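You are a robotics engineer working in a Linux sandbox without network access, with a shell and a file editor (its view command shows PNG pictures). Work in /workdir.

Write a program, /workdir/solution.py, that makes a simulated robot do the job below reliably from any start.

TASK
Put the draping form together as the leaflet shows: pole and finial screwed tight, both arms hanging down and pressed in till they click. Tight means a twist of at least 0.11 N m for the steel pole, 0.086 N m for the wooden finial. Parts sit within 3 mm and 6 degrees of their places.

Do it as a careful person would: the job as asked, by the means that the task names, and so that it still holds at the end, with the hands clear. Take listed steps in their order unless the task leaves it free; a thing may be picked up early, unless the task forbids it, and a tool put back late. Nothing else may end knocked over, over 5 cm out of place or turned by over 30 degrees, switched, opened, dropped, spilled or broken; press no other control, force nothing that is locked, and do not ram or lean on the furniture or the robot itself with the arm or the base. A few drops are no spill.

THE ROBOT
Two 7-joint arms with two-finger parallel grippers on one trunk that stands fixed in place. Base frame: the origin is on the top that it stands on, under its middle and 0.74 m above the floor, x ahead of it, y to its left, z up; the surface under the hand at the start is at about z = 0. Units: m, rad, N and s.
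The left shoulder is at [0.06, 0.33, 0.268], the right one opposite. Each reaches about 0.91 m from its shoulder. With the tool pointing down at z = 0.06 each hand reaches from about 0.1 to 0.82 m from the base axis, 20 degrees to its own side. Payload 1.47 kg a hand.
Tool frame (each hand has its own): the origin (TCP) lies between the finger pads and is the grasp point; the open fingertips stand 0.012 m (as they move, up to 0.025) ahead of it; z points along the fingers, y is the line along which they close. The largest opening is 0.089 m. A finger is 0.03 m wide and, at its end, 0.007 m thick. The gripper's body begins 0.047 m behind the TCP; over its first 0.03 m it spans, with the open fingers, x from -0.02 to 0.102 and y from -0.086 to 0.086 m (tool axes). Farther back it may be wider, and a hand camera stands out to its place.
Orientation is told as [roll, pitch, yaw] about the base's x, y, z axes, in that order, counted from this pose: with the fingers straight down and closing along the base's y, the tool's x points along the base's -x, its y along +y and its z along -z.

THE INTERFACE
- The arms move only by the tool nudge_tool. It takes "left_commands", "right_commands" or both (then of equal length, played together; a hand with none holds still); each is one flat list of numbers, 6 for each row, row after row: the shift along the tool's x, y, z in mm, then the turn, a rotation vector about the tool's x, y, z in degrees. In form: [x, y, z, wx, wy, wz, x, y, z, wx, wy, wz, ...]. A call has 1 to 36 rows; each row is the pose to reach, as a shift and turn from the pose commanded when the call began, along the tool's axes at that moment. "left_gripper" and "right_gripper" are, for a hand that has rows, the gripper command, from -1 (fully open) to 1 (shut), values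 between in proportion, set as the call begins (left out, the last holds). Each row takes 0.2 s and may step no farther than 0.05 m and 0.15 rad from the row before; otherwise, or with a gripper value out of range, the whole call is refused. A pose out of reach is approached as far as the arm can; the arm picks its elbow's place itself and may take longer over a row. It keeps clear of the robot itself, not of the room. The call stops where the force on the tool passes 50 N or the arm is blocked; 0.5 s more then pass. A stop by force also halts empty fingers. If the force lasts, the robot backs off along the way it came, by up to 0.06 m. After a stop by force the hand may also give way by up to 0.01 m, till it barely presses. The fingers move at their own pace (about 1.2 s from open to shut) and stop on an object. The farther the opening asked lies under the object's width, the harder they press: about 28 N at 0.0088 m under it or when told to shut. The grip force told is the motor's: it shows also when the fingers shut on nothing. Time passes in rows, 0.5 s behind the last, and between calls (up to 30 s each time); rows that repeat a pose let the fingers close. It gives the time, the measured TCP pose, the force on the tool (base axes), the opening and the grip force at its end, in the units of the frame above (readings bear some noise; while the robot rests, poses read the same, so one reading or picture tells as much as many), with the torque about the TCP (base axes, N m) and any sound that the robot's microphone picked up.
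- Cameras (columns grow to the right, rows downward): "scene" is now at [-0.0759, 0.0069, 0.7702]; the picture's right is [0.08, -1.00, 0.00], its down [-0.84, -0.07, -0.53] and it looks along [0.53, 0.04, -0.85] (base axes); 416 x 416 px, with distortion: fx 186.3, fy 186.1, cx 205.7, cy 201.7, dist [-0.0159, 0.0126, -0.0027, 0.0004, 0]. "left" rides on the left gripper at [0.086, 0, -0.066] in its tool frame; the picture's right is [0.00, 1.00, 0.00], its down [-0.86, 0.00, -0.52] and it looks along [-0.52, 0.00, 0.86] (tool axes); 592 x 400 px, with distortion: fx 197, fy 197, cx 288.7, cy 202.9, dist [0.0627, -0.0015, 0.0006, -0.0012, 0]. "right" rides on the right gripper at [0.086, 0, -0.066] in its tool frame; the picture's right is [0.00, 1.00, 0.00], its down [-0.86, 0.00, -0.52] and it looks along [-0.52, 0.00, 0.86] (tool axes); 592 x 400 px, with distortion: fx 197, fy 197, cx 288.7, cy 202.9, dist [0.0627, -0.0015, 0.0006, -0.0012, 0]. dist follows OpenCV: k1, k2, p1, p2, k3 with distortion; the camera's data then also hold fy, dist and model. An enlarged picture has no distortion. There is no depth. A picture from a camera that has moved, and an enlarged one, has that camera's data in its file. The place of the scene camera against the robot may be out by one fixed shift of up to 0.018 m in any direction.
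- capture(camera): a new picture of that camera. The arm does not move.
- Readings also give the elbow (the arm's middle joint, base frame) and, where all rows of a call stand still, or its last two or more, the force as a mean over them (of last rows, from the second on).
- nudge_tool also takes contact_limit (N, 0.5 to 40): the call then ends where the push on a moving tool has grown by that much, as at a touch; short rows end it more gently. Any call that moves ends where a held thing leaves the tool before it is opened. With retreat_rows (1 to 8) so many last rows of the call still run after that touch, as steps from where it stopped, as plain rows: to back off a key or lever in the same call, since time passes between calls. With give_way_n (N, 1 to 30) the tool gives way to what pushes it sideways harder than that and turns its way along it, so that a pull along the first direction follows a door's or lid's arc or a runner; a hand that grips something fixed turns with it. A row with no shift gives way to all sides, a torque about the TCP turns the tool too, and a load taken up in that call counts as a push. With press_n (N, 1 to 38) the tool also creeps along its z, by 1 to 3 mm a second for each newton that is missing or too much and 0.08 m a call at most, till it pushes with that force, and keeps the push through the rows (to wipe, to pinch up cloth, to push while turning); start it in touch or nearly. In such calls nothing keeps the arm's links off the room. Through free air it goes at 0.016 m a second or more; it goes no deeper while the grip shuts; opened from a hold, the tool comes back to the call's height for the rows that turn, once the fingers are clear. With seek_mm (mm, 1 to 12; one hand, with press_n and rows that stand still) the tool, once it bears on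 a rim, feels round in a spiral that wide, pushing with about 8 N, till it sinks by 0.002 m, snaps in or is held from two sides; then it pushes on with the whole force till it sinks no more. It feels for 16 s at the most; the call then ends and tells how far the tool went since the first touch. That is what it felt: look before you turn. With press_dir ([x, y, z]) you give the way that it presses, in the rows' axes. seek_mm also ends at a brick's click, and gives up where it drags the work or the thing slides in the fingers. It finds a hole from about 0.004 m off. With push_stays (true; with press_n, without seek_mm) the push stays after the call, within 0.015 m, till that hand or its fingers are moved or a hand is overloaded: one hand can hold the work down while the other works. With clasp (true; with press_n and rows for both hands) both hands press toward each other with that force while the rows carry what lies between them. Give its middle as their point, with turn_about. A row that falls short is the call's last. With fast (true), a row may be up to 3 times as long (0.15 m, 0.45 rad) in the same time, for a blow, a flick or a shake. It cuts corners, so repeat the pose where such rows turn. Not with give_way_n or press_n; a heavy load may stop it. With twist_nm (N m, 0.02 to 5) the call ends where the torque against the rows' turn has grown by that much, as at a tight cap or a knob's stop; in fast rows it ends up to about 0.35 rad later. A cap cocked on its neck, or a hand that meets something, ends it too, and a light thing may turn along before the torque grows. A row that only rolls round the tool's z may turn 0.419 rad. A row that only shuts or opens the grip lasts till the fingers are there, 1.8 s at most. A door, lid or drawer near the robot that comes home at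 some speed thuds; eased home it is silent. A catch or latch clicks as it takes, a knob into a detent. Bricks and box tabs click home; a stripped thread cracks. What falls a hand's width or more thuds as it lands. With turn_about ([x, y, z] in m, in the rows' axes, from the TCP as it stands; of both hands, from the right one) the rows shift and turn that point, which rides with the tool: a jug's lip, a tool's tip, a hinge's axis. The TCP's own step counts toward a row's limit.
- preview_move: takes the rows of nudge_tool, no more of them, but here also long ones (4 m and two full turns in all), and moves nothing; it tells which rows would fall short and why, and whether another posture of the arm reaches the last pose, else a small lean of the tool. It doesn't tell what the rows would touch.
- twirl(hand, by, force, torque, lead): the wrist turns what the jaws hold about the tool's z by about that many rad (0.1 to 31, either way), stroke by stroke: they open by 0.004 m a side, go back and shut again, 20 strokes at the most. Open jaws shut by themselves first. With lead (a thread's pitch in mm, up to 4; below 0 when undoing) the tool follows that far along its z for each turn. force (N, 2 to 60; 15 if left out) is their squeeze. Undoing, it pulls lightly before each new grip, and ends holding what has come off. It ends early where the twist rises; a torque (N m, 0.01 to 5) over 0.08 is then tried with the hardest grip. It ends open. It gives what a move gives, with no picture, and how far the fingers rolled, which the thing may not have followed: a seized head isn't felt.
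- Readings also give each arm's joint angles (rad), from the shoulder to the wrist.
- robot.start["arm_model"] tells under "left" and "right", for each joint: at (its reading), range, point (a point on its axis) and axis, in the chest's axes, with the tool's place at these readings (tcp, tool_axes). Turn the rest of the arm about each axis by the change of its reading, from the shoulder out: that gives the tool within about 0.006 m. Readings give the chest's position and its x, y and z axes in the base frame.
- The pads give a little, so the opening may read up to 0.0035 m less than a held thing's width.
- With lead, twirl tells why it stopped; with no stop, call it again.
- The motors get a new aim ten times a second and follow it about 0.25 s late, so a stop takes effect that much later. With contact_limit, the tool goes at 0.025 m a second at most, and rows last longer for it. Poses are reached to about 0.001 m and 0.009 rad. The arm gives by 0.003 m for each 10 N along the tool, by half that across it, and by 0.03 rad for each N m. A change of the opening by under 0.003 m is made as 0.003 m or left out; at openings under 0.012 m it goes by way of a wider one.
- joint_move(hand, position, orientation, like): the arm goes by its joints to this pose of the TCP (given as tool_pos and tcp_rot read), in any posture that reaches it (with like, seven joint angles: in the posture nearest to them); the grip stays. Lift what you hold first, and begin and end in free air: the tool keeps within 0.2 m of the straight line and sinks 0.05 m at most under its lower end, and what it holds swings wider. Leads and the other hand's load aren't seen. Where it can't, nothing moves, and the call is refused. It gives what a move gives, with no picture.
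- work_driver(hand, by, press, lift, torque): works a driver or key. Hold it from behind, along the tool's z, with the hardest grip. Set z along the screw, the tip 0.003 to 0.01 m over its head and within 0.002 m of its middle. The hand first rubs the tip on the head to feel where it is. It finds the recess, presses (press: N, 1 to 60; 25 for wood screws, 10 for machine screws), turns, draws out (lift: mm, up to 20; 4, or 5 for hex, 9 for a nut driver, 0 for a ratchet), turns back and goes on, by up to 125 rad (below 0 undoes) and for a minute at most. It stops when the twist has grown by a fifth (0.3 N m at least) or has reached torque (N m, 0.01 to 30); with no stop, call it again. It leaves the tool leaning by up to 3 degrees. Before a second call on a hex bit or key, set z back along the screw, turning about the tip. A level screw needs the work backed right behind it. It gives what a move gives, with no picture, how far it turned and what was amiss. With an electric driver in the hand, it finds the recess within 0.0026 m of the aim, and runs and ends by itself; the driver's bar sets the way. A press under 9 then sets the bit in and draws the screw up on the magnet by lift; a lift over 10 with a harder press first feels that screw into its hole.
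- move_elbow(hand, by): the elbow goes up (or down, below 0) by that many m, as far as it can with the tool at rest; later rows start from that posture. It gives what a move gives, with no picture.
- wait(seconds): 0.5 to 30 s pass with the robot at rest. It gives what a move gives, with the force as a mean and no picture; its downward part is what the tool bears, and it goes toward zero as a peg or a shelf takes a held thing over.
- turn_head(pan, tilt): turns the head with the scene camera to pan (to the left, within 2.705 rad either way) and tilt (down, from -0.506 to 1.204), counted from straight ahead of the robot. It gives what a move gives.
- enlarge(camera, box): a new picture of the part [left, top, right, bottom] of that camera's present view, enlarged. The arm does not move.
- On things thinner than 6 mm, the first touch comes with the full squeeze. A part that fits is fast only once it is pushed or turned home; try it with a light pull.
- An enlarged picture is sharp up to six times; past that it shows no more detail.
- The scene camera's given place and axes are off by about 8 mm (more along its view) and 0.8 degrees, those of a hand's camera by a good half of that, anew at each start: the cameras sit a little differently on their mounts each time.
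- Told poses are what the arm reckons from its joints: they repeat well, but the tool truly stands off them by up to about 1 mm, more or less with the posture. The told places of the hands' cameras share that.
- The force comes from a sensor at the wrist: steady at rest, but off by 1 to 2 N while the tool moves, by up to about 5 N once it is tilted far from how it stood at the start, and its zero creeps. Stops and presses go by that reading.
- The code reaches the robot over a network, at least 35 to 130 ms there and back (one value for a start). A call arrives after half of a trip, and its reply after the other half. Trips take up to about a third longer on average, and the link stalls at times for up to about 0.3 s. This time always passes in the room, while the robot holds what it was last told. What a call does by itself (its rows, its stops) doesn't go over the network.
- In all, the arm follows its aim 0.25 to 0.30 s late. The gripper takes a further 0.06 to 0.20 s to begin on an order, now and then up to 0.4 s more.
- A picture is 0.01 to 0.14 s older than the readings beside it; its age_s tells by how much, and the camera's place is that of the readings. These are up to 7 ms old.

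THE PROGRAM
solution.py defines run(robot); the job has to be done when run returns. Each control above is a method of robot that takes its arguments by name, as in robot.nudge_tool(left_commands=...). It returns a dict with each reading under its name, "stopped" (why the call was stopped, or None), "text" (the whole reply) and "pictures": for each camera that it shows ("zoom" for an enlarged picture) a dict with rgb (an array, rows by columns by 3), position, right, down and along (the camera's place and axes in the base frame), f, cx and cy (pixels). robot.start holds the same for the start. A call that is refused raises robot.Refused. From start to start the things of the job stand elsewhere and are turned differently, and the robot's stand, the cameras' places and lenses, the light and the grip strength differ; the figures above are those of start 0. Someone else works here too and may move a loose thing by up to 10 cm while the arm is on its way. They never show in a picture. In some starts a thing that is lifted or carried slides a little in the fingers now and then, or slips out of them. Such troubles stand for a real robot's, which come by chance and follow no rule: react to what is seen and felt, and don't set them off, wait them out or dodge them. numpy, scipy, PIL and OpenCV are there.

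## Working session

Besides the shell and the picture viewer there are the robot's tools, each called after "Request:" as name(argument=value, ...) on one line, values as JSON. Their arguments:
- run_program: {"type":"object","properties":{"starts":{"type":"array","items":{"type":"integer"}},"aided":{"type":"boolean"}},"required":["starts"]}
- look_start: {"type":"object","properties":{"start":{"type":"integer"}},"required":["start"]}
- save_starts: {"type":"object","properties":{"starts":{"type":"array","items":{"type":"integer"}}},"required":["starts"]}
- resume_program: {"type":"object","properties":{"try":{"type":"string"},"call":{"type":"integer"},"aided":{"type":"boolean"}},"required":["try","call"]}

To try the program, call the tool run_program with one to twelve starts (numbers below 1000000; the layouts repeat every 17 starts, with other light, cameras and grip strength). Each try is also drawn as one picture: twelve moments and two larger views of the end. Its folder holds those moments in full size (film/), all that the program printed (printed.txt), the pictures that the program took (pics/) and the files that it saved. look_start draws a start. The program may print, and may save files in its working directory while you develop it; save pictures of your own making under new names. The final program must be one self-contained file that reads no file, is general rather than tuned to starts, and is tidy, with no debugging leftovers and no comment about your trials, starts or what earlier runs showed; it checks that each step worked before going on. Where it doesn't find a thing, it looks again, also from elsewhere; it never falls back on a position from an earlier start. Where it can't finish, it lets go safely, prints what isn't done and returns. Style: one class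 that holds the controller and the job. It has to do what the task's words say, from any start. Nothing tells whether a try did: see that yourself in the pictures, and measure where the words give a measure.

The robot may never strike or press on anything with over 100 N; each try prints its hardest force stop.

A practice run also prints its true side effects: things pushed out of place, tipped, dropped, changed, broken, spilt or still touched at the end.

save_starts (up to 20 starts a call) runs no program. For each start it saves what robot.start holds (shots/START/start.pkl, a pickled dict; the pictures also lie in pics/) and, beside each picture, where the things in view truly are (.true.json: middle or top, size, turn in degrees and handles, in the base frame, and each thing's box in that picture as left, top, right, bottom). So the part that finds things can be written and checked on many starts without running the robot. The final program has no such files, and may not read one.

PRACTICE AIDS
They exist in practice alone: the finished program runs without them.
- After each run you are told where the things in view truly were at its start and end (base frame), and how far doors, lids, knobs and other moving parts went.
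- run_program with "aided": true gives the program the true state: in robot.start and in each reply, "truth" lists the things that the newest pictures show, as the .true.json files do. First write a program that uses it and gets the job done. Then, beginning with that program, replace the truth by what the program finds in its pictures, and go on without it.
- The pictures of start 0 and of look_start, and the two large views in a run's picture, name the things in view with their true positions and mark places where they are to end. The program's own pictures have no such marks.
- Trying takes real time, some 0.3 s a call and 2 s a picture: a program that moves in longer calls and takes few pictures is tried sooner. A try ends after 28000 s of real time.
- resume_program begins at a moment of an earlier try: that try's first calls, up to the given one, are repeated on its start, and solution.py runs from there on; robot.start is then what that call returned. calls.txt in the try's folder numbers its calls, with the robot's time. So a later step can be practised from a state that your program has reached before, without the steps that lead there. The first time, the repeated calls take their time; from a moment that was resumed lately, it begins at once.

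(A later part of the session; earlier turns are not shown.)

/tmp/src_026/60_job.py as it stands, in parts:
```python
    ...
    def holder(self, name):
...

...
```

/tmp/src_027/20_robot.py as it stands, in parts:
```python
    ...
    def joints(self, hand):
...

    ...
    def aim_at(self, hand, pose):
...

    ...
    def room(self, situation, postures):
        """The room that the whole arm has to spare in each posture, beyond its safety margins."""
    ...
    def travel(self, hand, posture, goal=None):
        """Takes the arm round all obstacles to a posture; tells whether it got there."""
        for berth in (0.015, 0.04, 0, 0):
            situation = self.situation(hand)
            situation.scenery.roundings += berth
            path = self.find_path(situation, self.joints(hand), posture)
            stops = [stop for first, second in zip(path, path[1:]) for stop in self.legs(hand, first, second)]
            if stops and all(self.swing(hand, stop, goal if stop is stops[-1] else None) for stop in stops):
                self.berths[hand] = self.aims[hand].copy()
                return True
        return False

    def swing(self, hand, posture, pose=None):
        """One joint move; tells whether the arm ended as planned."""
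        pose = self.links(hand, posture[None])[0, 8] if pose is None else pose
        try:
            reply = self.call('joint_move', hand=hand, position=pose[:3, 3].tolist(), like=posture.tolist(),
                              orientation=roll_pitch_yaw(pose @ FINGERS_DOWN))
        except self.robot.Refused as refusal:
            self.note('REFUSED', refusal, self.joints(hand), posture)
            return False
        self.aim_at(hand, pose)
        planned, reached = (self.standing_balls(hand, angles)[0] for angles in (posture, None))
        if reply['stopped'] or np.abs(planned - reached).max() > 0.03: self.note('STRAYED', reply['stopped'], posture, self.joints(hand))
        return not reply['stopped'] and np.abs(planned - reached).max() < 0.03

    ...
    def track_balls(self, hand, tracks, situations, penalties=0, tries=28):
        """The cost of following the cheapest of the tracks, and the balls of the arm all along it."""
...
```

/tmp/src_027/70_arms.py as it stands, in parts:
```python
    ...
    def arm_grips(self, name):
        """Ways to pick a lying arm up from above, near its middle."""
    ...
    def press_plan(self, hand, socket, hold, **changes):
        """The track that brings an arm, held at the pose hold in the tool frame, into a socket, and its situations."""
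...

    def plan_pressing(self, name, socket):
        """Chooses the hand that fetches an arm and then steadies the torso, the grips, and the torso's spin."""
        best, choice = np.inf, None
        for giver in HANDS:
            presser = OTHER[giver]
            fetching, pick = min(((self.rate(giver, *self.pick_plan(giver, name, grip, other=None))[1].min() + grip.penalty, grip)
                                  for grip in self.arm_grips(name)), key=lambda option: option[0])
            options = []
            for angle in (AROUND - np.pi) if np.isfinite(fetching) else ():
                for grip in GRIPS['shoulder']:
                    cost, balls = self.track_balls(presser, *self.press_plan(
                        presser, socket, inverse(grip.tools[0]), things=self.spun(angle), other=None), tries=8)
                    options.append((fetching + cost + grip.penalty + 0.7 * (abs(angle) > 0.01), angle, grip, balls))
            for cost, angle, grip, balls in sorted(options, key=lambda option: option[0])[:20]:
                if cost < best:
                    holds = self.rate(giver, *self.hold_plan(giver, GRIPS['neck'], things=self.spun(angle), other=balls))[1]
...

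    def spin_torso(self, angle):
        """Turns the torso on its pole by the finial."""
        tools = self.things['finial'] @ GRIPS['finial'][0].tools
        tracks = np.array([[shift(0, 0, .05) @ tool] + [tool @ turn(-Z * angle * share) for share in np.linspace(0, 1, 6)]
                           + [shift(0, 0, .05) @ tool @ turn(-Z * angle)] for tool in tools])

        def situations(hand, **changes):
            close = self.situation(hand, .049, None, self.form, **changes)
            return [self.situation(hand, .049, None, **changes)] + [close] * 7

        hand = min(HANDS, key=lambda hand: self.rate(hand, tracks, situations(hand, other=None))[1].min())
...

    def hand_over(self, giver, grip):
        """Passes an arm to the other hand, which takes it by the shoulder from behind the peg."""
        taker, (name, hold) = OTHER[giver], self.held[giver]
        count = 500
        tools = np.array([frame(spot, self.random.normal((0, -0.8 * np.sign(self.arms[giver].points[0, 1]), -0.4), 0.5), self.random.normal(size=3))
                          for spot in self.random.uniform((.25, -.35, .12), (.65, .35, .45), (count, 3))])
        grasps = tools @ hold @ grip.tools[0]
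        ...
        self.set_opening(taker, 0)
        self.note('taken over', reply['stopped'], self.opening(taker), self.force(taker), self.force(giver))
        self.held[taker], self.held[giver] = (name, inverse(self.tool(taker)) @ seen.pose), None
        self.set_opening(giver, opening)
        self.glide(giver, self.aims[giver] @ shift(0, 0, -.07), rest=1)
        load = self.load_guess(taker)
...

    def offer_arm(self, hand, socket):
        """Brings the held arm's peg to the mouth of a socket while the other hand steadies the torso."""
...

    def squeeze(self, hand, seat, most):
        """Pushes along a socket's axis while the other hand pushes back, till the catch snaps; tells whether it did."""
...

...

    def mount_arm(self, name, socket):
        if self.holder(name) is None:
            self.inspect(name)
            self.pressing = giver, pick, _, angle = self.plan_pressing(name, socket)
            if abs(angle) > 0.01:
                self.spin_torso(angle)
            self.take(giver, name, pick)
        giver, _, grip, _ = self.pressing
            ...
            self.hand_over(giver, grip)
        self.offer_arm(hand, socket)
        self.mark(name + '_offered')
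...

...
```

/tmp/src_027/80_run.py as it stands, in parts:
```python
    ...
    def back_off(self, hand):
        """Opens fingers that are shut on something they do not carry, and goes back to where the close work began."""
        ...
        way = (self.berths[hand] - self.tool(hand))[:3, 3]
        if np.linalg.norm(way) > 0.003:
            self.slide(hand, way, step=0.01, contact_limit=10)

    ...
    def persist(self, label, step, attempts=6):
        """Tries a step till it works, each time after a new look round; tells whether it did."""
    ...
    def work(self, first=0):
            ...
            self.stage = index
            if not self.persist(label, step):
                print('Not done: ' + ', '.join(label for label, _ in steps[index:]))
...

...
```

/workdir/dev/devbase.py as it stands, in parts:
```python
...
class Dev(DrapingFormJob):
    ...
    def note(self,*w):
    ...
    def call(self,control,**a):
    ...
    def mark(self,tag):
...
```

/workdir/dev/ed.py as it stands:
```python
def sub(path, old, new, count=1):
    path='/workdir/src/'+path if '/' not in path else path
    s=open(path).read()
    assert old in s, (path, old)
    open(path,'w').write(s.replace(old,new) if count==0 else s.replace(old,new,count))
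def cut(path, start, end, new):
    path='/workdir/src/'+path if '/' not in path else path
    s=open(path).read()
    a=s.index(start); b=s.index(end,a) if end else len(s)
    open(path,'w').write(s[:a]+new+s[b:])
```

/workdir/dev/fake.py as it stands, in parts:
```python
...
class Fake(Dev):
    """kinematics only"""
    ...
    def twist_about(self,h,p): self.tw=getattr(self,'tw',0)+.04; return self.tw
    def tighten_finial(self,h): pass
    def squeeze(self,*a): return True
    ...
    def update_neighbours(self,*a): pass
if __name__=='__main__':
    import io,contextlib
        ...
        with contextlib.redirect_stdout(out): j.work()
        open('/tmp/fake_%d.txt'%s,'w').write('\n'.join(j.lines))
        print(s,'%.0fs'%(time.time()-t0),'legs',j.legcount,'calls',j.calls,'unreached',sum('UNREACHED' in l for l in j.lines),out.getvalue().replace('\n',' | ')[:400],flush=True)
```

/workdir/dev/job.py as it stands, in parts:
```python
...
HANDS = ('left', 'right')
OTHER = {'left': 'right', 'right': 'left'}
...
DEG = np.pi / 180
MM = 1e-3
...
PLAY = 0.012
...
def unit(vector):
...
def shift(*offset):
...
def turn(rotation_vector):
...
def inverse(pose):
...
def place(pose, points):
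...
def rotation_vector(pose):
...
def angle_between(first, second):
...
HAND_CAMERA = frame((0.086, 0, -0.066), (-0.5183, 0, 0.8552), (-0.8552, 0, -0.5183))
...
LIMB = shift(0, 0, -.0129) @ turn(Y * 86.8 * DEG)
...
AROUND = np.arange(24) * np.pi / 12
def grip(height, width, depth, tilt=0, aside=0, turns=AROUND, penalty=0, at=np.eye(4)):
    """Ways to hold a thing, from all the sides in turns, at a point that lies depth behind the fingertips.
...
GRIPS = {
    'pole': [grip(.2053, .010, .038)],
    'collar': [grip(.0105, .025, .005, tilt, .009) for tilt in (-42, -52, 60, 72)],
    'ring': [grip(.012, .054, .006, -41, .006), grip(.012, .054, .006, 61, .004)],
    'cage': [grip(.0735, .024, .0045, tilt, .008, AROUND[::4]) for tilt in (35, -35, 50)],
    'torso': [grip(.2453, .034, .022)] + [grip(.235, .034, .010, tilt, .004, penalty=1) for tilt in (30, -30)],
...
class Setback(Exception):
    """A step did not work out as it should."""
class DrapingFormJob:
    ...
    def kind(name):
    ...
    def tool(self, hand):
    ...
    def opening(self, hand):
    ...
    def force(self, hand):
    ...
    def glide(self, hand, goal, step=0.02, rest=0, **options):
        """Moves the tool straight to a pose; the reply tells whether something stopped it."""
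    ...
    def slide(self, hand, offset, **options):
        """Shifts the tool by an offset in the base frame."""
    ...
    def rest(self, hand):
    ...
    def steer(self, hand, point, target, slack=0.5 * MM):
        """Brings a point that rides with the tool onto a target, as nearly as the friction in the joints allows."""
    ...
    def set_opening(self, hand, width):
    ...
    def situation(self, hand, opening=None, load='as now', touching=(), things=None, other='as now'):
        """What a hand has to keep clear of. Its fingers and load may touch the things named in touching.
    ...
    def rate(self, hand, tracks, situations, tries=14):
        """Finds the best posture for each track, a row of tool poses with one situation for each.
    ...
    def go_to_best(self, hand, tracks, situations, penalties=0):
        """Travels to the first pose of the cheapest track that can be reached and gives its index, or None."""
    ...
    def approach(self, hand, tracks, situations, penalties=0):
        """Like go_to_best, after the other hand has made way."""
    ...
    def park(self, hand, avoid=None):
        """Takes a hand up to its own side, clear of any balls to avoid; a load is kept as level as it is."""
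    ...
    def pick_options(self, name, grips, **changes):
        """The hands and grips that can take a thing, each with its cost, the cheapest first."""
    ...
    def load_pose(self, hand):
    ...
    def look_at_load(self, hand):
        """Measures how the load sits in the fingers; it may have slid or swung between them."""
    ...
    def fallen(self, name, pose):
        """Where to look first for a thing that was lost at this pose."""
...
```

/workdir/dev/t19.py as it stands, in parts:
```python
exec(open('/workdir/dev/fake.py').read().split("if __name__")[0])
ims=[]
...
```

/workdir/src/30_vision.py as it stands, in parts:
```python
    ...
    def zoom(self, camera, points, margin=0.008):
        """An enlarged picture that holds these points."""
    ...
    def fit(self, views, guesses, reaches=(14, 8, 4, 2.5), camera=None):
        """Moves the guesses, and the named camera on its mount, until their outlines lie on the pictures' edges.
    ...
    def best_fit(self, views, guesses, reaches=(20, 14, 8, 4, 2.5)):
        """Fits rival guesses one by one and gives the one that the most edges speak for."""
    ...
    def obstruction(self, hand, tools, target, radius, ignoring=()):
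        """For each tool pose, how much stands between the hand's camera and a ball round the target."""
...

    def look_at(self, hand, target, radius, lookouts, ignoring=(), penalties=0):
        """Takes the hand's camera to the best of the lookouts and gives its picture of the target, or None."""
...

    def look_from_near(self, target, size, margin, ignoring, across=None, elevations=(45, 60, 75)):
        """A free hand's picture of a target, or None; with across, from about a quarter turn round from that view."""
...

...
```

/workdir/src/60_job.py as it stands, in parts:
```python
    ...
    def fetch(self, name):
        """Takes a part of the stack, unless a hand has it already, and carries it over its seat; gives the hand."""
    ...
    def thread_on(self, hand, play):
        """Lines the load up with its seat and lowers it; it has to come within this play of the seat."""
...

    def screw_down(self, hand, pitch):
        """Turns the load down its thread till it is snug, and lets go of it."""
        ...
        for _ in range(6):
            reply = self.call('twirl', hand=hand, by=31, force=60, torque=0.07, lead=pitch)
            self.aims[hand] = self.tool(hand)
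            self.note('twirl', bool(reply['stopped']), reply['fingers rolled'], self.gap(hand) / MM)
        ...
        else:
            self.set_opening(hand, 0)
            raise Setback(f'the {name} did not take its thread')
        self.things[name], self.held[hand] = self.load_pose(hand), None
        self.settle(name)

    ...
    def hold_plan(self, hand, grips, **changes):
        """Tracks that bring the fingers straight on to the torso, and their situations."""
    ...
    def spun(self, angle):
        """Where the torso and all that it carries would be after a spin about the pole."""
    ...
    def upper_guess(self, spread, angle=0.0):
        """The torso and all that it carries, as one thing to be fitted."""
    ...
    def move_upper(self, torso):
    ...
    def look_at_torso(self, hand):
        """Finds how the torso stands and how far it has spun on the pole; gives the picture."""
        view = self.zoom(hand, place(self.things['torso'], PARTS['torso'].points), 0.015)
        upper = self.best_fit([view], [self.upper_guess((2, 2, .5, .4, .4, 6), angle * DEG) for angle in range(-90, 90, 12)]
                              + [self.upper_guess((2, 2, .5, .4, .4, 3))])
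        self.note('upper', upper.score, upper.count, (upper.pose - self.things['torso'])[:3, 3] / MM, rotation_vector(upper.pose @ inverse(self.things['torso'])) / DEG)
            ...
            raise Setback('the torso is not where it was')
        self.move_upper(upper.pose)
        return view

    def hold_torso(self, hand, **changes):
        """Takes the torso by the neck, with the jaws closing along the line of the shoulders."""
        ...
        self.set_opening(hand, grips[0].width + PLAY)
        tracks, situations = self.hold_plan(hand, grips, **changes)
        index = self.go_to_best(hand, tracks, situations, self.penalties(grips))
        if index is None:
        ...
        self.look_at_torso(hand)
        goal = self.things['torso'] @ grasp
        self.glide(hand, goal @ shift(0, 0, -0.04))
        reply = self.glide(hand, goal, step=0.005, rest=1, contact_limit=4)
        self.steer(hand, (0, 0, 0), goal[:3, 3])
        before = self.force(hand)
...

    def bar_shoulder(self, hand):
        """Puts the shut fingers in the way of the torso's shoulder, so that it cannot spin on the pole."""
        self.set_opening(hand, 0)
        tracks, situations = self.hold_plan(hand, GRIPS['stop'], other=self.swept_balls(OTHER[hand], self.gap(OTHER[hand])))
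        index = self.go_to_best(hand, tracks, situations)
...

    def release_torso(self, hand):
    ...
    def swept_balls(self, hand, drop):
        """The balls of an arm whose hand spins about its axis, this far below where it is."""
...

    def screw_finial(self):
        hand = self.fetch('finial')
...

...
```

View /tmp/a.png

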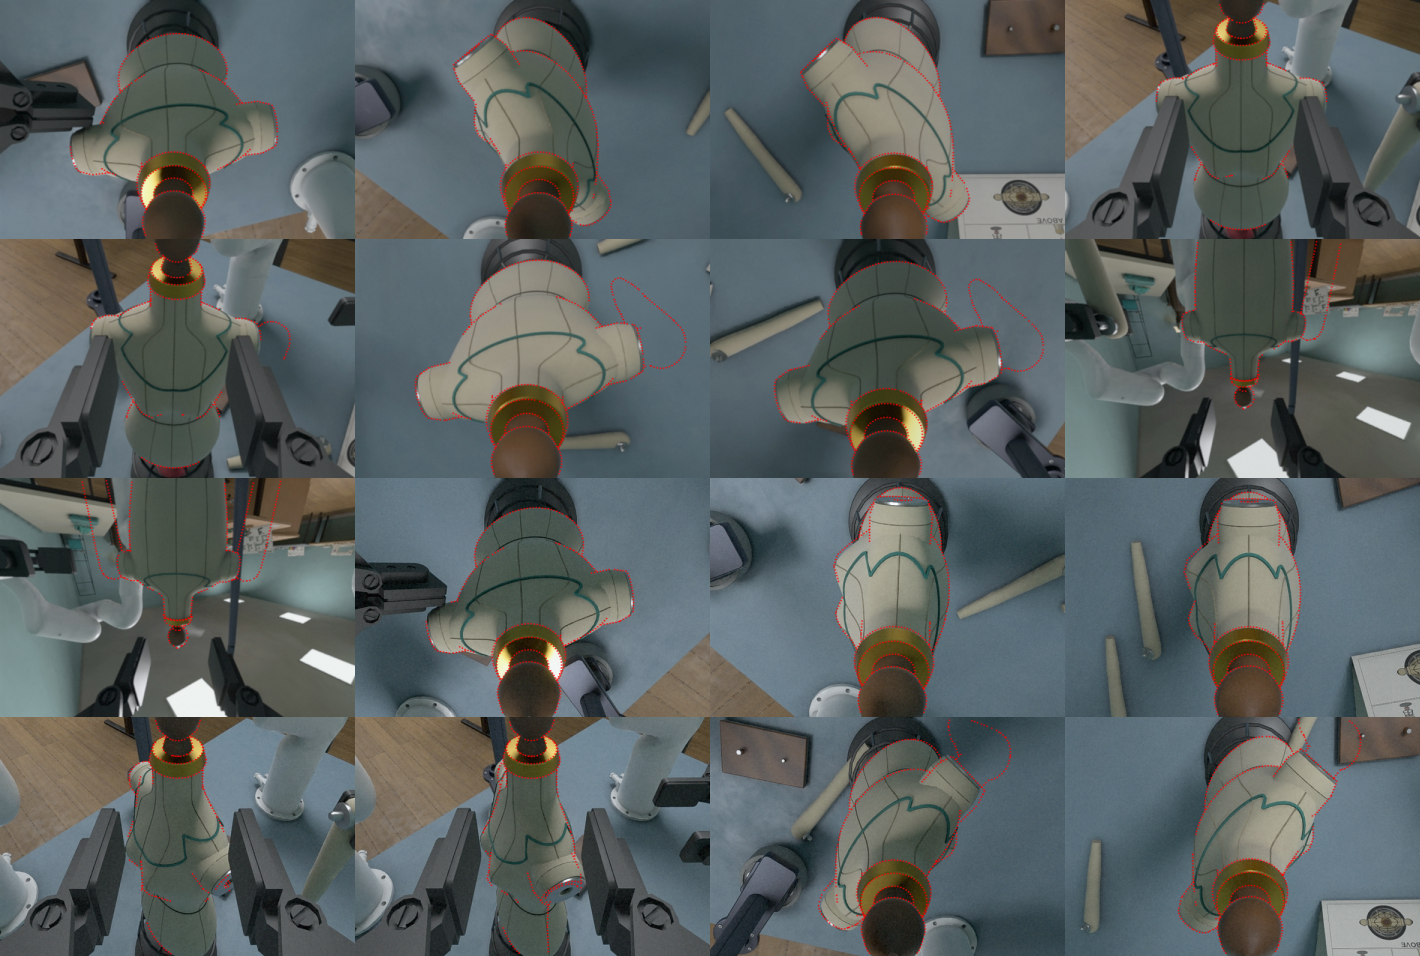

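```bash
cd /workdir; cat > /tmp/e.py <<'EOF'
exec(open('/workdir/dev/ed.py').read())
cut('70_arms.py','    def spin_torso(','    def hand_over(','''    def spin_torso(self, angle):
        """Turns the torso on its pole by the finial."""
        hand = self.reach_finial(angle)
        self.set_opening(hand, 0)
        self.glide(hand, self.aims[hand] @ turn(-Z * angle), rest=3)
        self.note('spun', angle / DEG, self.force(hand), np.array(self.now[hand + '_torque']))
        self.things.update(self.spun(angle))
        self.leave_finial(hand)

''')
sub('70_arms.py','''        self.note('taken over', reply['stopped'], self.opening(taker), self.force(taker), self.force(giver))
''','''        self.note('taken over', reply['stopped'], self.opening(taker), self.force(taker), self.force(giver))
        if abs(self.opening(taker) - grip.width) > 0.005:
            raise Setback(f'the fingers did not close on the shoulder of {name} as they should')
''')
cut('70_arms.py','    def offer_arm(','    def squeeze(','''    def present(self, hand, socket, gap, aside=(0, 0)):
        """Brings the held arm's peg on to a socket's axis, with this gap between the shoulders."""
        goal, hold = self.things['torso'] @ socket @ shift(*aside, -gap), self.held[hand][1]
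        if self.glide(hand, goal @ inverse(hold), step=0.01, rest=1, contact_limit=5)['stopped']:
            raise Setback('the arm met something on its way to the socket')
        self.steer(hand, place(hold, 0.009 * Z), place(goal, 0.009 * Z), 0.3 * MM)

    def watch_socket(self, hand, socket, views):
        """Takes a hand's camera to the side of a socket, well round from earlier views; tells whether it got there."""
        seat = self.things['torso'] @ socket
        target = place(seat, -0.005 * Z)
        lookouts = self.lookouts(target, (.15, .2, .26), np.array((5, 20, 35, 50, 65, 80)) * DEG, AROUND)
        sights = (lookouts @ HAND_CAMERA)[:, :3, 2] @ seat[:3, :3]
        penalties = 12 * np.linalg.norm((lookouts @ HAND_CAMERA)[:, :3, 3] - target, axis=1) + 2 * np.abs(sights[:, 2] - 0.35)
        for view in views:
            penalties += 6 * (unit(sights[:, :2]) @ unit(view.told[:3, 2] @ seat[:3, :2])) ** 2
        aslant = (sights[:, 2] > 0.12) & (sights[:, 2] < 0.6)
        return self.move_camera(hand, target, 0.03, lookouts[aslant], self.form, penalties[aslant])

    def joint_view(self, hand, socket):
        """The other hand's picture of a socket and of the shoulder that this hand holds to it."""
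        return self.zoom(OTHER[hand], [(self.things['torso'] @ socket)[:3, 3], place(self.load_pose(hand), -0.015 * Z)], 0.022)

    def line_up_peg(self, hand, socket):
        """Measures the held arm and its socket in the same pictures, which the other hand takes from two sides."""
        name, views = self.held[hand][0], []
        for gap in (0.018, 0.014):
            if self.watch_socket(OTHER[hand], socket, views):
                if not views:
                    self.look_at_torso(OTHER[hand])
                self.present(hand, socket, gap)
                views.append(self.joint_view(hand, socket))
                load = self.guess(name, self.held[hand][1], (1.5, 1.5, 1.5, 1, 1, 1), hand, self.held[hand][1])
                upper = self.upper_guess((1.5, 1.5, 1, .3, .3, 1))
                self.fit(views, [load, upper], (20, 14, 8, 4, 2.5))
                self.note('line up', load.score, load.count, upper.score, upper.count, place(inverse(self.things['torso'] @ socket) @ upper.pose @ socket, (0, 0, 0)) / MM, place(inverse(self.held[hand][1]) @ load.pose, (0, 0, 0)) / MM)
                if min(load.score, upper.score) < 0.35:
                    raise Setback(f'{name} cannot be lined up with its socket')
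                self.move_upper(upper.pose)
                self.held[hand] = name, load.pose
        if not views:
            raise Setback(f'the socket for {name} cannot be seen')

    def enter_peg(self, hand, socket):
        """Slips the peg lightly into its socket, and sees whether it went in or pushed the torso aside."""
        for aside in np.array([(0, 0), (0, 2), (0, -2), (2, 0), (-2, 0)]) * MM:
            self.present(hand, socket, 0.013, aside)
            way = (self.things['torso'] @ socket)[:3, 2]
            self.slide(hand, 0.0095 * way, step=0.002, rest=1, contact_limit=2.5)
            guesses = [self.upper_guess((1, 1, .5, .3, .3, 1)) for _ in range(3)]
            for index, guess in enumerate(guesses):
                guess.pose = shift(0.003 * index * way) @ guess.pose
            self.move_upper(self.best_fit([self.joint_view(hand, socket)], guesses).pose)
            self.note('entered', aside / MM, (inverse(self.things['torso'] @ socket) @ self.load_pose(hand))[:3, 3] / MM, np.array([g.score for g in guesses]), self.force(hand))
            if self.shoulder_gap(hand, socket) < 0.0068:
                return
            self.slide(hand, -0.006 * way)
        raise Setback(f'the peg of {self.held[hand][0]} did not go into its socket')

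    def shoulder_gap(self, hand, socket):
        return -(inverse(self.things['torso'] @ socket) @ self.load_pose(hand))[2, 3]

''')
cut('70_arms.py','''        self.offer_arm(hand, socket)''',None,'''        if self.approach(hand, *self.press_plan(hand, socket, self.held[hand][1])) is None:
            raise Setback(f'{name} cannot be brought to its socket')
        self.rest(hand)
        self.look_at_load(hand)
        self.present(hand, socket, 0.035)
        self.line_up_peg(hand, socket)
        self.enter_peg(hand, socket)
        self.mark(name + '_offered')
        self.hold_torso(giver)
        self.press_arm(hand, socket)

    def press_arm(self, hand, socket):
        """Presses the arm in till it clicks, lets go, and sees that it hangs there."""
        name, backer = self.held[hand][0], OTHER[hand]
        snapped = self.squeeze(hand, self.things['torso'] @ socket, 39)
        self.note('pressed', snapped, self.shoulder_gap(hand, socket) / MM)
        if not snapped:
            self.slide(hand, -0.012 * (self.things['torso'] @ socket)[:3, 2], step=0.003, contact_limit=4)
            raise Setback(f'{name} did not click')
        self.held[hand], self.things[name] = None, self.things['torso'] @ socket
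        self.form.append(name)
        self.set_opening(hand, self.opening(hand) + 2 * PLAY)
        self.glide(hand, self.aims[hand] @ shift(0, 0, -.07), rest=1)
        self.release_torso(backer)
        self.look_at_torso(backer)
        arm = self.guess(name, self.things[name], (2, 2, 2, 1, 1, 2), pivot=self.things[name])
        self.fit([self.zoom(hand, place(self.things[name], self.kind(name).points))], [arm], (20, 14, 8, 4, 2.5))
        self.note('hangs', arm.score, arm.count, (inverse(self.things[name]) @ arm.pose)[:3, 3] / MM, rotation_vector(inverse(self.things[name]) @ arm.pose) / DEG)
        if arm.score < 0.3:
            self.form.remove(name)
            self.things[name] = self.fallen(name, self.things[name])
            raise Setback(f'{name} did not stay in its socket')
''')
sub('70_arms.py','''    def mount_arm(self, name, socket):
        if self.holder(name) is None:
''','''    def mount_arm(self, name, socket):
        if name in self.form:
            return
        if self.holder(name) is None:
''')
cut('30_vision.py','    def look_at(self','    def look_from_near','''    def move_camera(self, hand, target, radius, lookouts, ignoring, penalties=0):
        """Takes the hand's camera to the best of the lookouts; tells whether any was within reach."""
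        penalties = penalties + 8 * self.obstruction(hand, lookouts, target, min(radius / 2, 0.03), ignoring)
        lookouts, penalties = lookouts[np.isfinite(penalties)], penalties[np.isfinite(penalties)]
        if not len(lookouts) or self.go_to_best(hand, lookouts[:, None], [self.situation(hand)], penalties) is None:
            return False
        self.rest(hand)
        return True

    def look_at(self, hand, target, radius, *choices):
        """The hand's picture of a target from the best of some lookouts, or None."""
        return self.zoom(hand, target, radius) if self.move_camera(hand, target, radius, *choices) else None

''')
sub('60_job.py','''        self.move_upper(upper.pose)
        return view
''','''        self.move_upper(upper.pose)
''')
sub('60_job.py','''spun on the pole; gives the picture."""''','''spun on the pole."""''')
sub('60_job.py','''    def hold_torso(self, hand, **changes):''','''    def hold_torso(self, hand):''')
sub('60_job.py','''self.hold_plan(hand, grips, **changes)
        index''','''self.hold_plan(hand, grips)
        index''')
cut('60_job.py','    def screw_finial(self):',None,'''    def reach_finial(self, angle):
        """Puts the open fingers of a hand round the finial on the torso, with room to turn by an angle; gives the hand."""
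        tools = self.things['finial'] @ GRIPS['finial'][0].tools
        tracks = np.array([[shift(0, 0, .05) @ tool] + [tool @ turn(-Z * angle * share) for share in np.linspace(0, 1, 6)]
                           + [shift(0, 0, .05) @ tool @ turn(-Z * angle)] for tool in tools])

        def situations(hand, **changes):
            close = self.situation(hand, .049, None, self.form, **changes)
            return [self.situation(hand, .049, None, **changes)] + [close] * 7

        hand = min(HANDS, key=lambda hand: self.rate(hand, tracks, situations(hand, other=None))[1].min())
        self.set_opening(hand, .049)
        index = self.approach(hand, tracks, situations(hand))
        if index is None:
            raise Setback('the finial is out of reach')
        grasp = inverse(self.things['finial']) @ tracks[index][1]
        self.glide(hand, tracks[index][0], rest=1)
        self.look_at_torso(hand)
        grasp = self.things['finial'] @ grasp
        self.glide(hand, grasp, step=0.005, rest=1, contact_limit=4)
        self.steer(hand, (0, 0, 0), grasp[:3, 3])
        return hand

    def leave_finial(self, hand):
        self.set_opening(hand, 0.049)
        self.slide(hand, 0.05 * Z, rest=1)
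        self.look_at_torso(hand)

    def screw_finial(self):
        if 'finial' in self.form:
            hand = self.reach_finial(-1.0)
            self.bar_shoulder(OTHER[hand], 0)
            self.twirl(hand, 1.0)
        else:
            hand = self.fetch('finial')
            self.bar_shoulder(OTHER[hand], self.gap(hand))
            self.look_at_load(hand)
            self.thread_on(hand, 0.007)
            self.mark('finial_on')
            self.screw_down(hand, 1.0)
        twist = self.tighten_finial(hand)
        self.leave_finial(hand)
        self.back_off(OTHER[hand])
        if twist < 0.115:
            raise Setback('the finial did not get tight')

    def tighten_finial(self, hand):
        """Turns the snug finial on in small steps till the twist is well over what is asked; gives the twist."""
        self.glide(hand, self.aims[hand] @ turn(-Z * 0.9), rest=1)
        twists, unloaded = [0.0, 0.0], self.now[hand + '_torque'][2]
        self.set_opening(hand, 0)
        while len(twists) < 24 and min(twists[-2:]) < 0.135:
            self.glide(hand, self.aims[hand] @ turn(Z * 0.04), rest=1)
            twists.append(self.now[hand + '_torque'][2] - unloaded)
        self.note('finial twists', np.array(twists))
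        return sorted(twists)[-2]
''')
sub('60_job.py','def bar_shoulder(self, hand):','def bar_shoulder(self, hand, drop):')
sub('60_job.py','''"""Puts the shut fingers in the way of the torso's shoulder, so that it cannot spin on the pole."""''','''"""Puts the shut fingers in the way of the torso's shoulder, so that it cannot spin on the pole
        when the other hand, having come down by the drop, turns the finial."""''')
sub('60_job.py','self.swept_balls(OTHER[hand], self.gap(OTHER[hand]))','self.swept_balls(OTHER[hand], drop)')
sub('60_job.py','''    def screw_down(self, hand, pitch):''','''    def twirl(self, hand, pitch):
        """Turns what is between the fingers on along its thread; tells whether it has become snug."""
        reply = self.call('twirl', hand=hand, by=31, force=60, torque=0.07, lead=pitch)
        self.aims[hand] = self.tool(hand)
        self.note('twirl', bool(reply['stopped']), reply['fingers rolled'], self.gap(hand) / MM if self.held[hand] else None)
        return bool(reply['stopped'])

    def screw_down(self, hand, pitch):''')
cut('60_job.py','''            reply = self.call('twirl', hand=hand, by=31, force=60, torque=0.07, lead=pitch)
            self.aims''','''                break
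        else:
            self.set_opening(hand, 0)''','''            if self.twirl(hand, pitch) and self.gap(hand) < 0.0025:
''')
sub('80_run.py','''            if not self.persist(label, step):''','''            if not self.persist(label, step) and step != self.make_room:''')
EOF
python3 /tmp/e.py; sed -i 's/def tighten_finial(self,h): pass/def tighten_finial(self,h): return 1/' dev/fake.py; python3 dev/build.py dev/devbase.py dev/e8.py; OMP_NUM_THREADS=1 timeout 500 python3 dev/fake.py 0 5 12; grep -n "entered\|line up 1\|SETB\|UNREA" /tmp/fake_0.txt | tail; grep -B3 "line up 1" /tmp/fake_0.txt | grep best
```

```text
0 88s legs 144 calls 375 unreached 52 the first arm: arm 1 cannot be brought to its socket | the first arm: arm 1 cannot be brought to its socket | the first arm: arm 1 cannot be handed over | the first arm: arm 1 cannot be handed over | the first arm: arm 1 cannot be handed over | the first arm: arm 1 cannot be handed over | Not done: the first arm, the second arm | 
5 81s legs 148 calls 377 unreached 0 the first arm: arm 1 cannot be brought to its socket | the first arm: arm 1 cannot be brought to its socket | the first arm: arm 1 cannot be handed over | the first arm: arm 1 cannot be handed over | the first arm: arm 1 cannot be handed over | the first arm: arm 1 cannot be handed over | Not done: the first arm, the second arm | 
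12 75s legs 132 calls 359 unreached 0 the first arm: arm 1 cannot be brought to its socket | the first arm: arm 1 cannot be brought to its socket | the first arm: arm 1 cannot be handed over | the first arm: arm 1 cannot be handed over | the first arm: arm 1 cannot be handed over | the first arm: arm 1 cannot be handed over | Not done: the first arm, the second arm | 
268:UNREACHED right [-0.93 -1.10 0.48 2.13 1.31 2.15 2.85]
269:UNREACHED right [-0.93 -1.10 0.48 2.13 1.31 2.15 2.85]
270:UNREACHED right [-0.90 -1.10 0.48 2.14 1.31 2.12 2.85]
271:UNREACHED right [-0.87 -1.10 0.49 2.15 1.31 2.10 2.85]
272:UNREACHED right [-0.84 -1.10 0.49 2.16 1.31 2.08 2.85]
273:UNREACHED right [-0.84 -1.10 0.49 2.16 1.31 2.08 2.85]
283:SETBACK the first arm arm 1 cannot be handed over
287:SETBACK the first arm arm 1 cannot be handed over
309:SETBACK the first arm arm 1 cannot be handed over
313:SETBACK the first arm arm 1 cannot be handed over
```

```bash
cd /workdir; sed -n '/MARK step9/,$p' /tmp/fake_0.txt | grep -v UNRE | head -70 | cut -c1-110; cat > /tmp/e.py <<'EOF'
exec(open('/workdir/dev/ed.py').read())
sub('60_job.py','''[self.upper_guess((2, 2, .5, .4, .4, 6), angle * DEG) for angle in range(-90, 90, 12)]
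                              + [self.upper_guess((2, 2, .5, .4, .4, 3))])''','''[self.upper_guess((2, 2, .5, .4, .4, 6), angle * DEG) for angle in sorted(range(-84, 90, 12), key=abs)])''')
EOF
python3 /tmp/e.py;  python3 dev/build.py dev/devbase.py dev/e8.py; OMP_NUM_THREADS=1 timeout 500 python3 dev/fake.py 5 12;  grep -B3 "line up 1" /tmp/fake_5.txt | grep best
```

```text
MARK step9 34
  best left 48 48 0.4819 [-0.61 -0.53 -0.23 1.70 -0.12 1.96 1.50]
  best right 48 48 0.531 [-0.55 -0.54 -0.26 1.70 -0.14 1.96 -1.61]
  best right 432 288 2.676 [-0.46 0.29 0.38 1.81 0.13 1.22 -2.23]
  best right 432 288 4.487 [-0.37 0.48 0.17 1.59 0.10 1.24 0.79]
inspected arm 1 [1.00 1.00 0.00] 1 [0.614 -0.286 0.0237] [0.4101 -0.2852 0.8663]
  pressing right 2.784 0.6044 -180 0 61
  best right 24 15 1.802 [0.32 -0.23 0.48 1.42 0.11 1.92 -0.36]
upper 1 100 [0 0 0] [0.00 0.00 -90.00]
spun -180 [0 0 0] [0 0 0]
upper 1 100 [0 0 0] [0.00 0.00 -90.00]
  best right 2 2 1.58 [-0.17 0.28 0.15 2.08 -0.06 0.79 2.25]
close look arm 1 1 1 100 [0 0 0]
close look arm 1 1 1 100 [0 0 0]
closed arm 1 0.023 0 [0 0 0] [0.0168 0.0298 -0.0225]
load arm 1 1 100 [0 0 0] [0 -0 0]
  hand over 40 [2.75 2.83 2.90 3.00]
load arm 1 1 100 [0 -0 0] [-0 -0 -0]
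  best left 1 1 1.917 [-0.29 0.94 0.85 2.19 2.47 1.22 1.10]
taker sees 1 100 [0 0 0]
taken over None 0.026 [0 0 0] [0 0 0]
handed 1 100 [0 0 0] [0 0 -0]
SETBACK the first arm arm 1 cannot be brought to its socket
MARK setback_10_0 45
  best left 48 37 1.355 [-0.56 -0.65 0.45 2.57 -1.37 1.96 0.25]
  best right 48 48 0.5916 [-0.61 -0.53 -0.22 1.70 -0.12 1.96 2.29]
SETBACK the first arm arm 1 cannot be brought to its socket
MARK setback_10_1 46
  best left 432 69 0.7471 [-0.07 0.46 0.73 2.04 -1.13 0.88 0.37]
load arm 1 1 100 [0 -0 0] [-0 -0 -0]
set down arm 1 -0.4884 [0 0 0] [0.4202 0.2705 -0.8662]
close look arm 1 1 1 100 [0 0 0]
  best left 48 48 0.8846 [-0.11 -0.63 -0.45 1.69 -0.29 2.01 0.17]
  best left 364 147 2.813 [0.14 0.39 0.41 1.79 -0.22 0.72 0.13]
  best left 364 150 4.687 [0.40 0.20 0.23 2.07 -0.29 0.70 -2.31]
inspected arm 1 [1.00 1.00 0.00] 1 [0.5642 0.0981 0.0088] [0.4202 0.2705 -0.8662]
  pressing left 3.601 1.176 45 0 51
  pressing left 3.547 1.176 60 0 51
  best left 48 48 0.7189 [-0.11 -0.63 -0.45 1.69 -0.29 2.01 -2.18]
  best right 24 23 1.629 [-0.60 -0.53 0.92 1.39 0.47 2.04 2.44]
upper 1 100 [0 0 0] [0.00 0.00 -90.00]
spun 60 [0 0 0] [0 0 0]
upper 1 100 [0 -0 0] [0.00 0.00 -90.00]
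  best right 48 48 0.5134 [-0.76 -0.52 -0.14 1.71 -0.08 1.95 2.23]
  best left 2 2 1.195 [0.99 0.70 -0.63 1.53 0.45 1.07 -0.80]
close look arm 1 1 1 100 [0 0 -0]
close look arm 1 1 1 100 [0 0 -0]
closed arm 1 0.023 0 [0 0 0] [-0.0213 0.0052 -0.0111]
load arm 1 1 100 [0 0 0] [-0 0 -0]
  hand over 40 [2.25 2.37 2.60 2.86]
SETBACK the first arm arm 1 cannot be handed over
MARK setback_10_2 64
  best left 48 48 0.8404 [0.03 -0.67 -0.50 1.68 -0.34 2.04 -0.80]
  hand over 41 [2.47 2.67 2.68 2.70]
SETBACK the first arm arm 1 cannot be handed over
MARK setback_10_3 65
  best left 360 58 0.7316 [0.21 0.47 0.48 1.85 -0.28 0.88 -0.75]
load arm 1 1 100 [0 0 0] [-0 0 -0]
set down arm 1 -0.4896 [0 0 0] [0.4992 0.0241 -0.8662]
close look arm 1 1 1 100 [0 0 0]
  best left 48 48 0.7381 [-0.19 -0.61 -0.42 1.69 -0.26 2.00 -0.66]
  best right 406 218 2.788 [0.34 0.27 0.25 1.86 -0.10 1.04 2.20]
  best right 406 218 3.639 [0.27 0.77 0.86 1.37 -0.73 1.46 -0.63]
inspected arm 1 [1.00 1.00 0.00] 1 [0.513 0.0769 0.0088] [0.4992 0.0241 -0.8662]
  pressing left 3.359 0.954 -150 0 51
  pressing right 3.068 0.5361 -60 0 61
  best right 24 23 1.721 [0.28 -0.23 0.51 1.42 0.12 1.92 -0.63]
upper 1 100 [0 0 0] [0.00 0.00 -90.00]
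spun -60 [0 0 0] [0 0 0]
upper 1 100 [0 0 0] [0.00 0.00 -90.00]
5 64s legs 138 calls 379 unreached 0 The draping form is put together. | 
12 66s legs 135 calls 374 unreached 0 The draping form is put together. | 
  best right 228 79 3.131 [0.14 -0.39 0.53 1.70 0.21 1.67 -0.10]
  best right 228 75 3.234 [-0.16 0.20 0.47 1.51 0.65 2.07 0.98]
  best right 228 79 2.981 [-0.40 -0.59 0.80 1.68 0.47 1.77 -0.34]
  best right 228 75 3.165 [-0.41 0.23 0.76 1.51 0.61 2.03 1.03]
```

```bash
cd /workdir; grep -n "UNRE" /tmp/fake_0.txt | sed -n '1p;2p;30p;$p'; n=$(grep -n "UNRE" /tmp/fake_0.txt | head -1 | cut -d: -f1); sed -n "$((n-5)),$((n))p" /tmp/fake_0.txt; cat > /tmp/e.py <<'EOF'
exec(open('/workdir/dev/ed.py').read())
sub('20_robot.py','''                self.berths[hand] = self.aims[hand].copy()
                return True
''','''                return True
''')
sub('20_robot.py','''        self.aim_at(hand, pose)
        planned''','''        self.aim_at(hand, pose)
        self.berths[hand] = self.aims[hand].copy()
        planned''')
sub('80_run.py','''        if np.linalg.norm(way) > 0.003:''','''        if np.linalg.norm(way) > 0.003 and self.room(self.situation(hand), self.joints(hand)[None])[0] < 0:''')
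cut('70_arms.py','    def plan_pressing(','    def spin_torso(','''    def plan_spin(self, presser, socket, holds, limit=np.inf):
        """The cost, the torso's spin and the index of the hold with which a hand can best press an arm in."""
        options, best = [], (limit, None, None)
        for angle in AROUND - np.pi:
            for index, (hold, penalty) in enumerate(holds):
                cost, balls = self.track_balls(presser, *self.press_plan(
                    presser, socket, hold, things=self.spun(angle), other=None), tries=8)
                options.append((cost + penalty + 0.7 * (abs(angle) > 0.01), angle, index, balls))
        for cost, angle, index, balls in sorted(options, key=lambda option: option[0])[:20]:
            if cost < best[0]:
                plan = self.hold_plan(OTHER[presser], GRIPS['neck'], things=self.spun(angle), other=balls)
                cost += (self.rate(OTHER[presser], *plan)[1] + self.penalties(GRIPS['neck'])).min()
                best = (cost, angle, index) if cost < best[0] else best
        self.note('  spin', presser, *best)
        return best

    def plan_pressing(self, name, socket):
        """Chooses the hand that fetches an arm and then steadies the torso, the grips, and the torso's spin."""
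        options, holds = self.pick_options(name, self.arm_grips(name)), [
            (inverse(grip.tools[0]), grip.penalty) for grip in GRIPS['shoulder']]
        best, choice = np.inf, None
        for giver in HANDS:
            for fetching, _, pick in [option for option in options if option[1] == giver][:1]:
                cost, angle, index = self.plan_spin(OTHER[giver], socket, holds, best - fetching)
                if angle is not None:
                    best, choice = fetching + cost, (giver, pick, GRIPS['shoulder'][index], angle)
        if choice is None:
            raise Setback(f'no way was found to mount {name}')
        return choice

''')
sub('70_arms.py','''        hand = self.reach_finial(angle)
''','''        if not angle or abs(angle) < 0.01:
            return
        hand = self.reach_finial(angle)
''')
sub('70_arms.py','''            if abs(angle) > 0.01:
                self.spin_torso(angle)
''','''            self.spin_torso(angle)
''')
sub('70_arms.py','''is None:
            raise Setback(f'{name} cannot be brought to its socket')''','''is None:
            self.spin_torso(self.plan_spin(hand, socket, [(self.held[hand][1], 0)])[1])
            raise Setback(f'{name} cannot be brought to its socket')''')
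sub('60_job.py','''        hand = min(HANDS, key=lambda hand: self.rate(hand, tracks, situations(hand, other=None))[1].min())
        self.set_opening(hand, .049)''','''        hand = min((hand for hand in HANDS if self.held[hand] is None),
                   key=lambda hand: self.rate(hand, tracks, situations(hand, other=None))[1].min())
        self.set_opening(hand, .049)''')
sub('70_arms.py','''        count = 500
''','''        count = 500
        self.park(taker)
''')
EOF
python3 /tmp/e.py;  python3 dev/build.py dev/devbase.py dev/e8.py; cat > dev/f90.py <<'EOF'
exec(open('/workdir/dev/fake.py').read().split("if __name__")[0])
import io,contextlib
for s in map(int,sys.argv[2:]):
    j=Fake(s); t0=time.time(); out=io.StringIO()
    for n,sg in(('arm 1',1),('arm 2',-1)): j.things[n]=j.things[n]@LIMB@turn(Z*(np.pi/2*sg+float(sys.argv[1])*DEG))@inverse(LIMB); print(j.things[n][:3,2])
    with contextlib.redirect_stdout(out): j.work()
    open('/tmp/fake_%d.txt'%s,'w').write('\n'.join(j.lines))
    print(s,'%.0fs'%(time.time()-t0),'legs',j.legcount,'calls',j.calls,'unreached',sum('UNREACHED' in l for l in j.lines),out.getvalue().replace('\n',' | ')[:400],flush=True)
EOF
export OMP_NUM_THREADS=1; (timeout 500 python3 dev/fake.py 0 1 > /tmp/f1.txt 2>&1 &) ; timeout 500 python3 dev/f90.py 30 6 7; cat /tmp/f1.txt
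```

```text
190:UNREACHED right [-1.09 -1.09 0.73 1.55 0.91 2.30 2.85]
191:UNREACHED right [-1.17 -1.10 0.68 1.54 0.97 2.37 2.85]
251:UNREACHED right [-1.79 -1.10 0.16 1.72 1.32 2.91 2.85]
273:UNREACHED right [-0.84 -1.10 0.49 2.16 1.31 2.08 2.85]
  best right 432 288 4.487 [-0.37 0.48 0.17 1.59 0.10 1.24 0.79]
inspected arm 1 [1.00 1.00 0.00] 1 [0.614 -0.286 0.0237] [0.4101 -0.2852 0.8663]
  pressing right 2.784 0.6044 -180 0 61
  best right 24 15 1.802 [0.32 -0.23 0.48 1.42 0.11 1.92 -0.36]
upper 1 100 [0 0 0] [0.00 0.00 -90.00]
UNREACHED right [-1.09 -1.09 0.73 1.55 0.91 2.30 2.85]
[-0.0051 -0.5066 -0.8622]
[0.0025 0.5005 0.8657]
6 82s legs 133 calls 342 unreached 0 the first arm: arm 1 cannot be handed over | the first arm: arm 1 cannot be handed over | the first arm: arm 1 cannot be handed over | the first arm: arm 1 cannot be handed over | the first arm: arm 1 cannot be handed over | the first arm: arm 1 cannot be handed over | Not done: the first arm, the second arm | 
[ 0.0566 -0.5034 -0.8622]
[0.0635 0.4965 0.8657]
7 64s legs 133 calls 339 unreached 0 the finial: the finial is out of reach | the first arm: arm 1 cannot be handed over | the first arm: arm 1 cannot be handed over | the first arm: arm 1 cannot be handed over | the first arm: arm 1 cannot be handed over | the first arm: arm 1 cannot be handed over | the first arm: arm 1 cannot be handed over | Not done: the first arm, the second arm | 
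0 67s legs 128 calls 367 unreached 0 The draping form is put together. | 
```

```bash
cd /workdir; cat > /tmp/e.py <<'EOF'
exec(open('/workdir/dev/ed.py').read())
sub('60_job.py','''        grasp = inverse(self.things['finial']) @ tracks[index][1]
        self.glide(hand, tracks[index][0], rest=1)
        self.look_at_torso(hand)
        grasp = self.things['finial'] @ grasp
''','''        before = self.things['finial']
        self.glide(hand, tracks[index][0], rest=1)
        self.look_at_torso(hand)
        grasp = shift((self.things['finial'] - before)[:3, 3]) @ tracks[index][1]
''')
sub('60_job.py','''        goal = self.things['torso'] @ grasp
''','''        goal = self.things['torso'] @ grasp
        if angle_between(goal[:3, 1], tracks[index][-1][:3, 1]) > 15 * DEG:
            raise Setback('the torso has spun')
''')
EOF
python3 /tmp/e.py;  python3 dev/build.py dev/devbase.py dev/e8.py; export OMP_NUM_THREADS=1; (timeout 500 python3 dev/fake.py 8 9 > /tmp/f1.txt 2>&1 &) ; timeout 500 python3 dev/f90.py -30 6 7; cat /tmp/f1.txt; grep -n -B12 -A8 "SETBACK the finial" /tmp/fake_7.txt
```

```text
[-0.1194 -0.9928  0.0023]
[0.0044 1.     0.0012]
6 84s legs 182 calls 430 unreached 0 the first arm: the arm 1 is out of reach | the first arm: no way was found to mount arm 1 | The draping form is put together. | 
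[ 0.0025 -1.      0.0023]
[0.1263 0.992  0.0012]
7 57s legs 154 calls 392 unreached 0 The draping form is put together. | 
8 82s legs 191 calls 441 unreached 0 the finial: the finial is out of reach | the finial: the finial is out of reach | the finial: the finial is out of reach | the finial: the finial is out of reach | the finial: the finial is out of reach | The draping form is put together. | 
```

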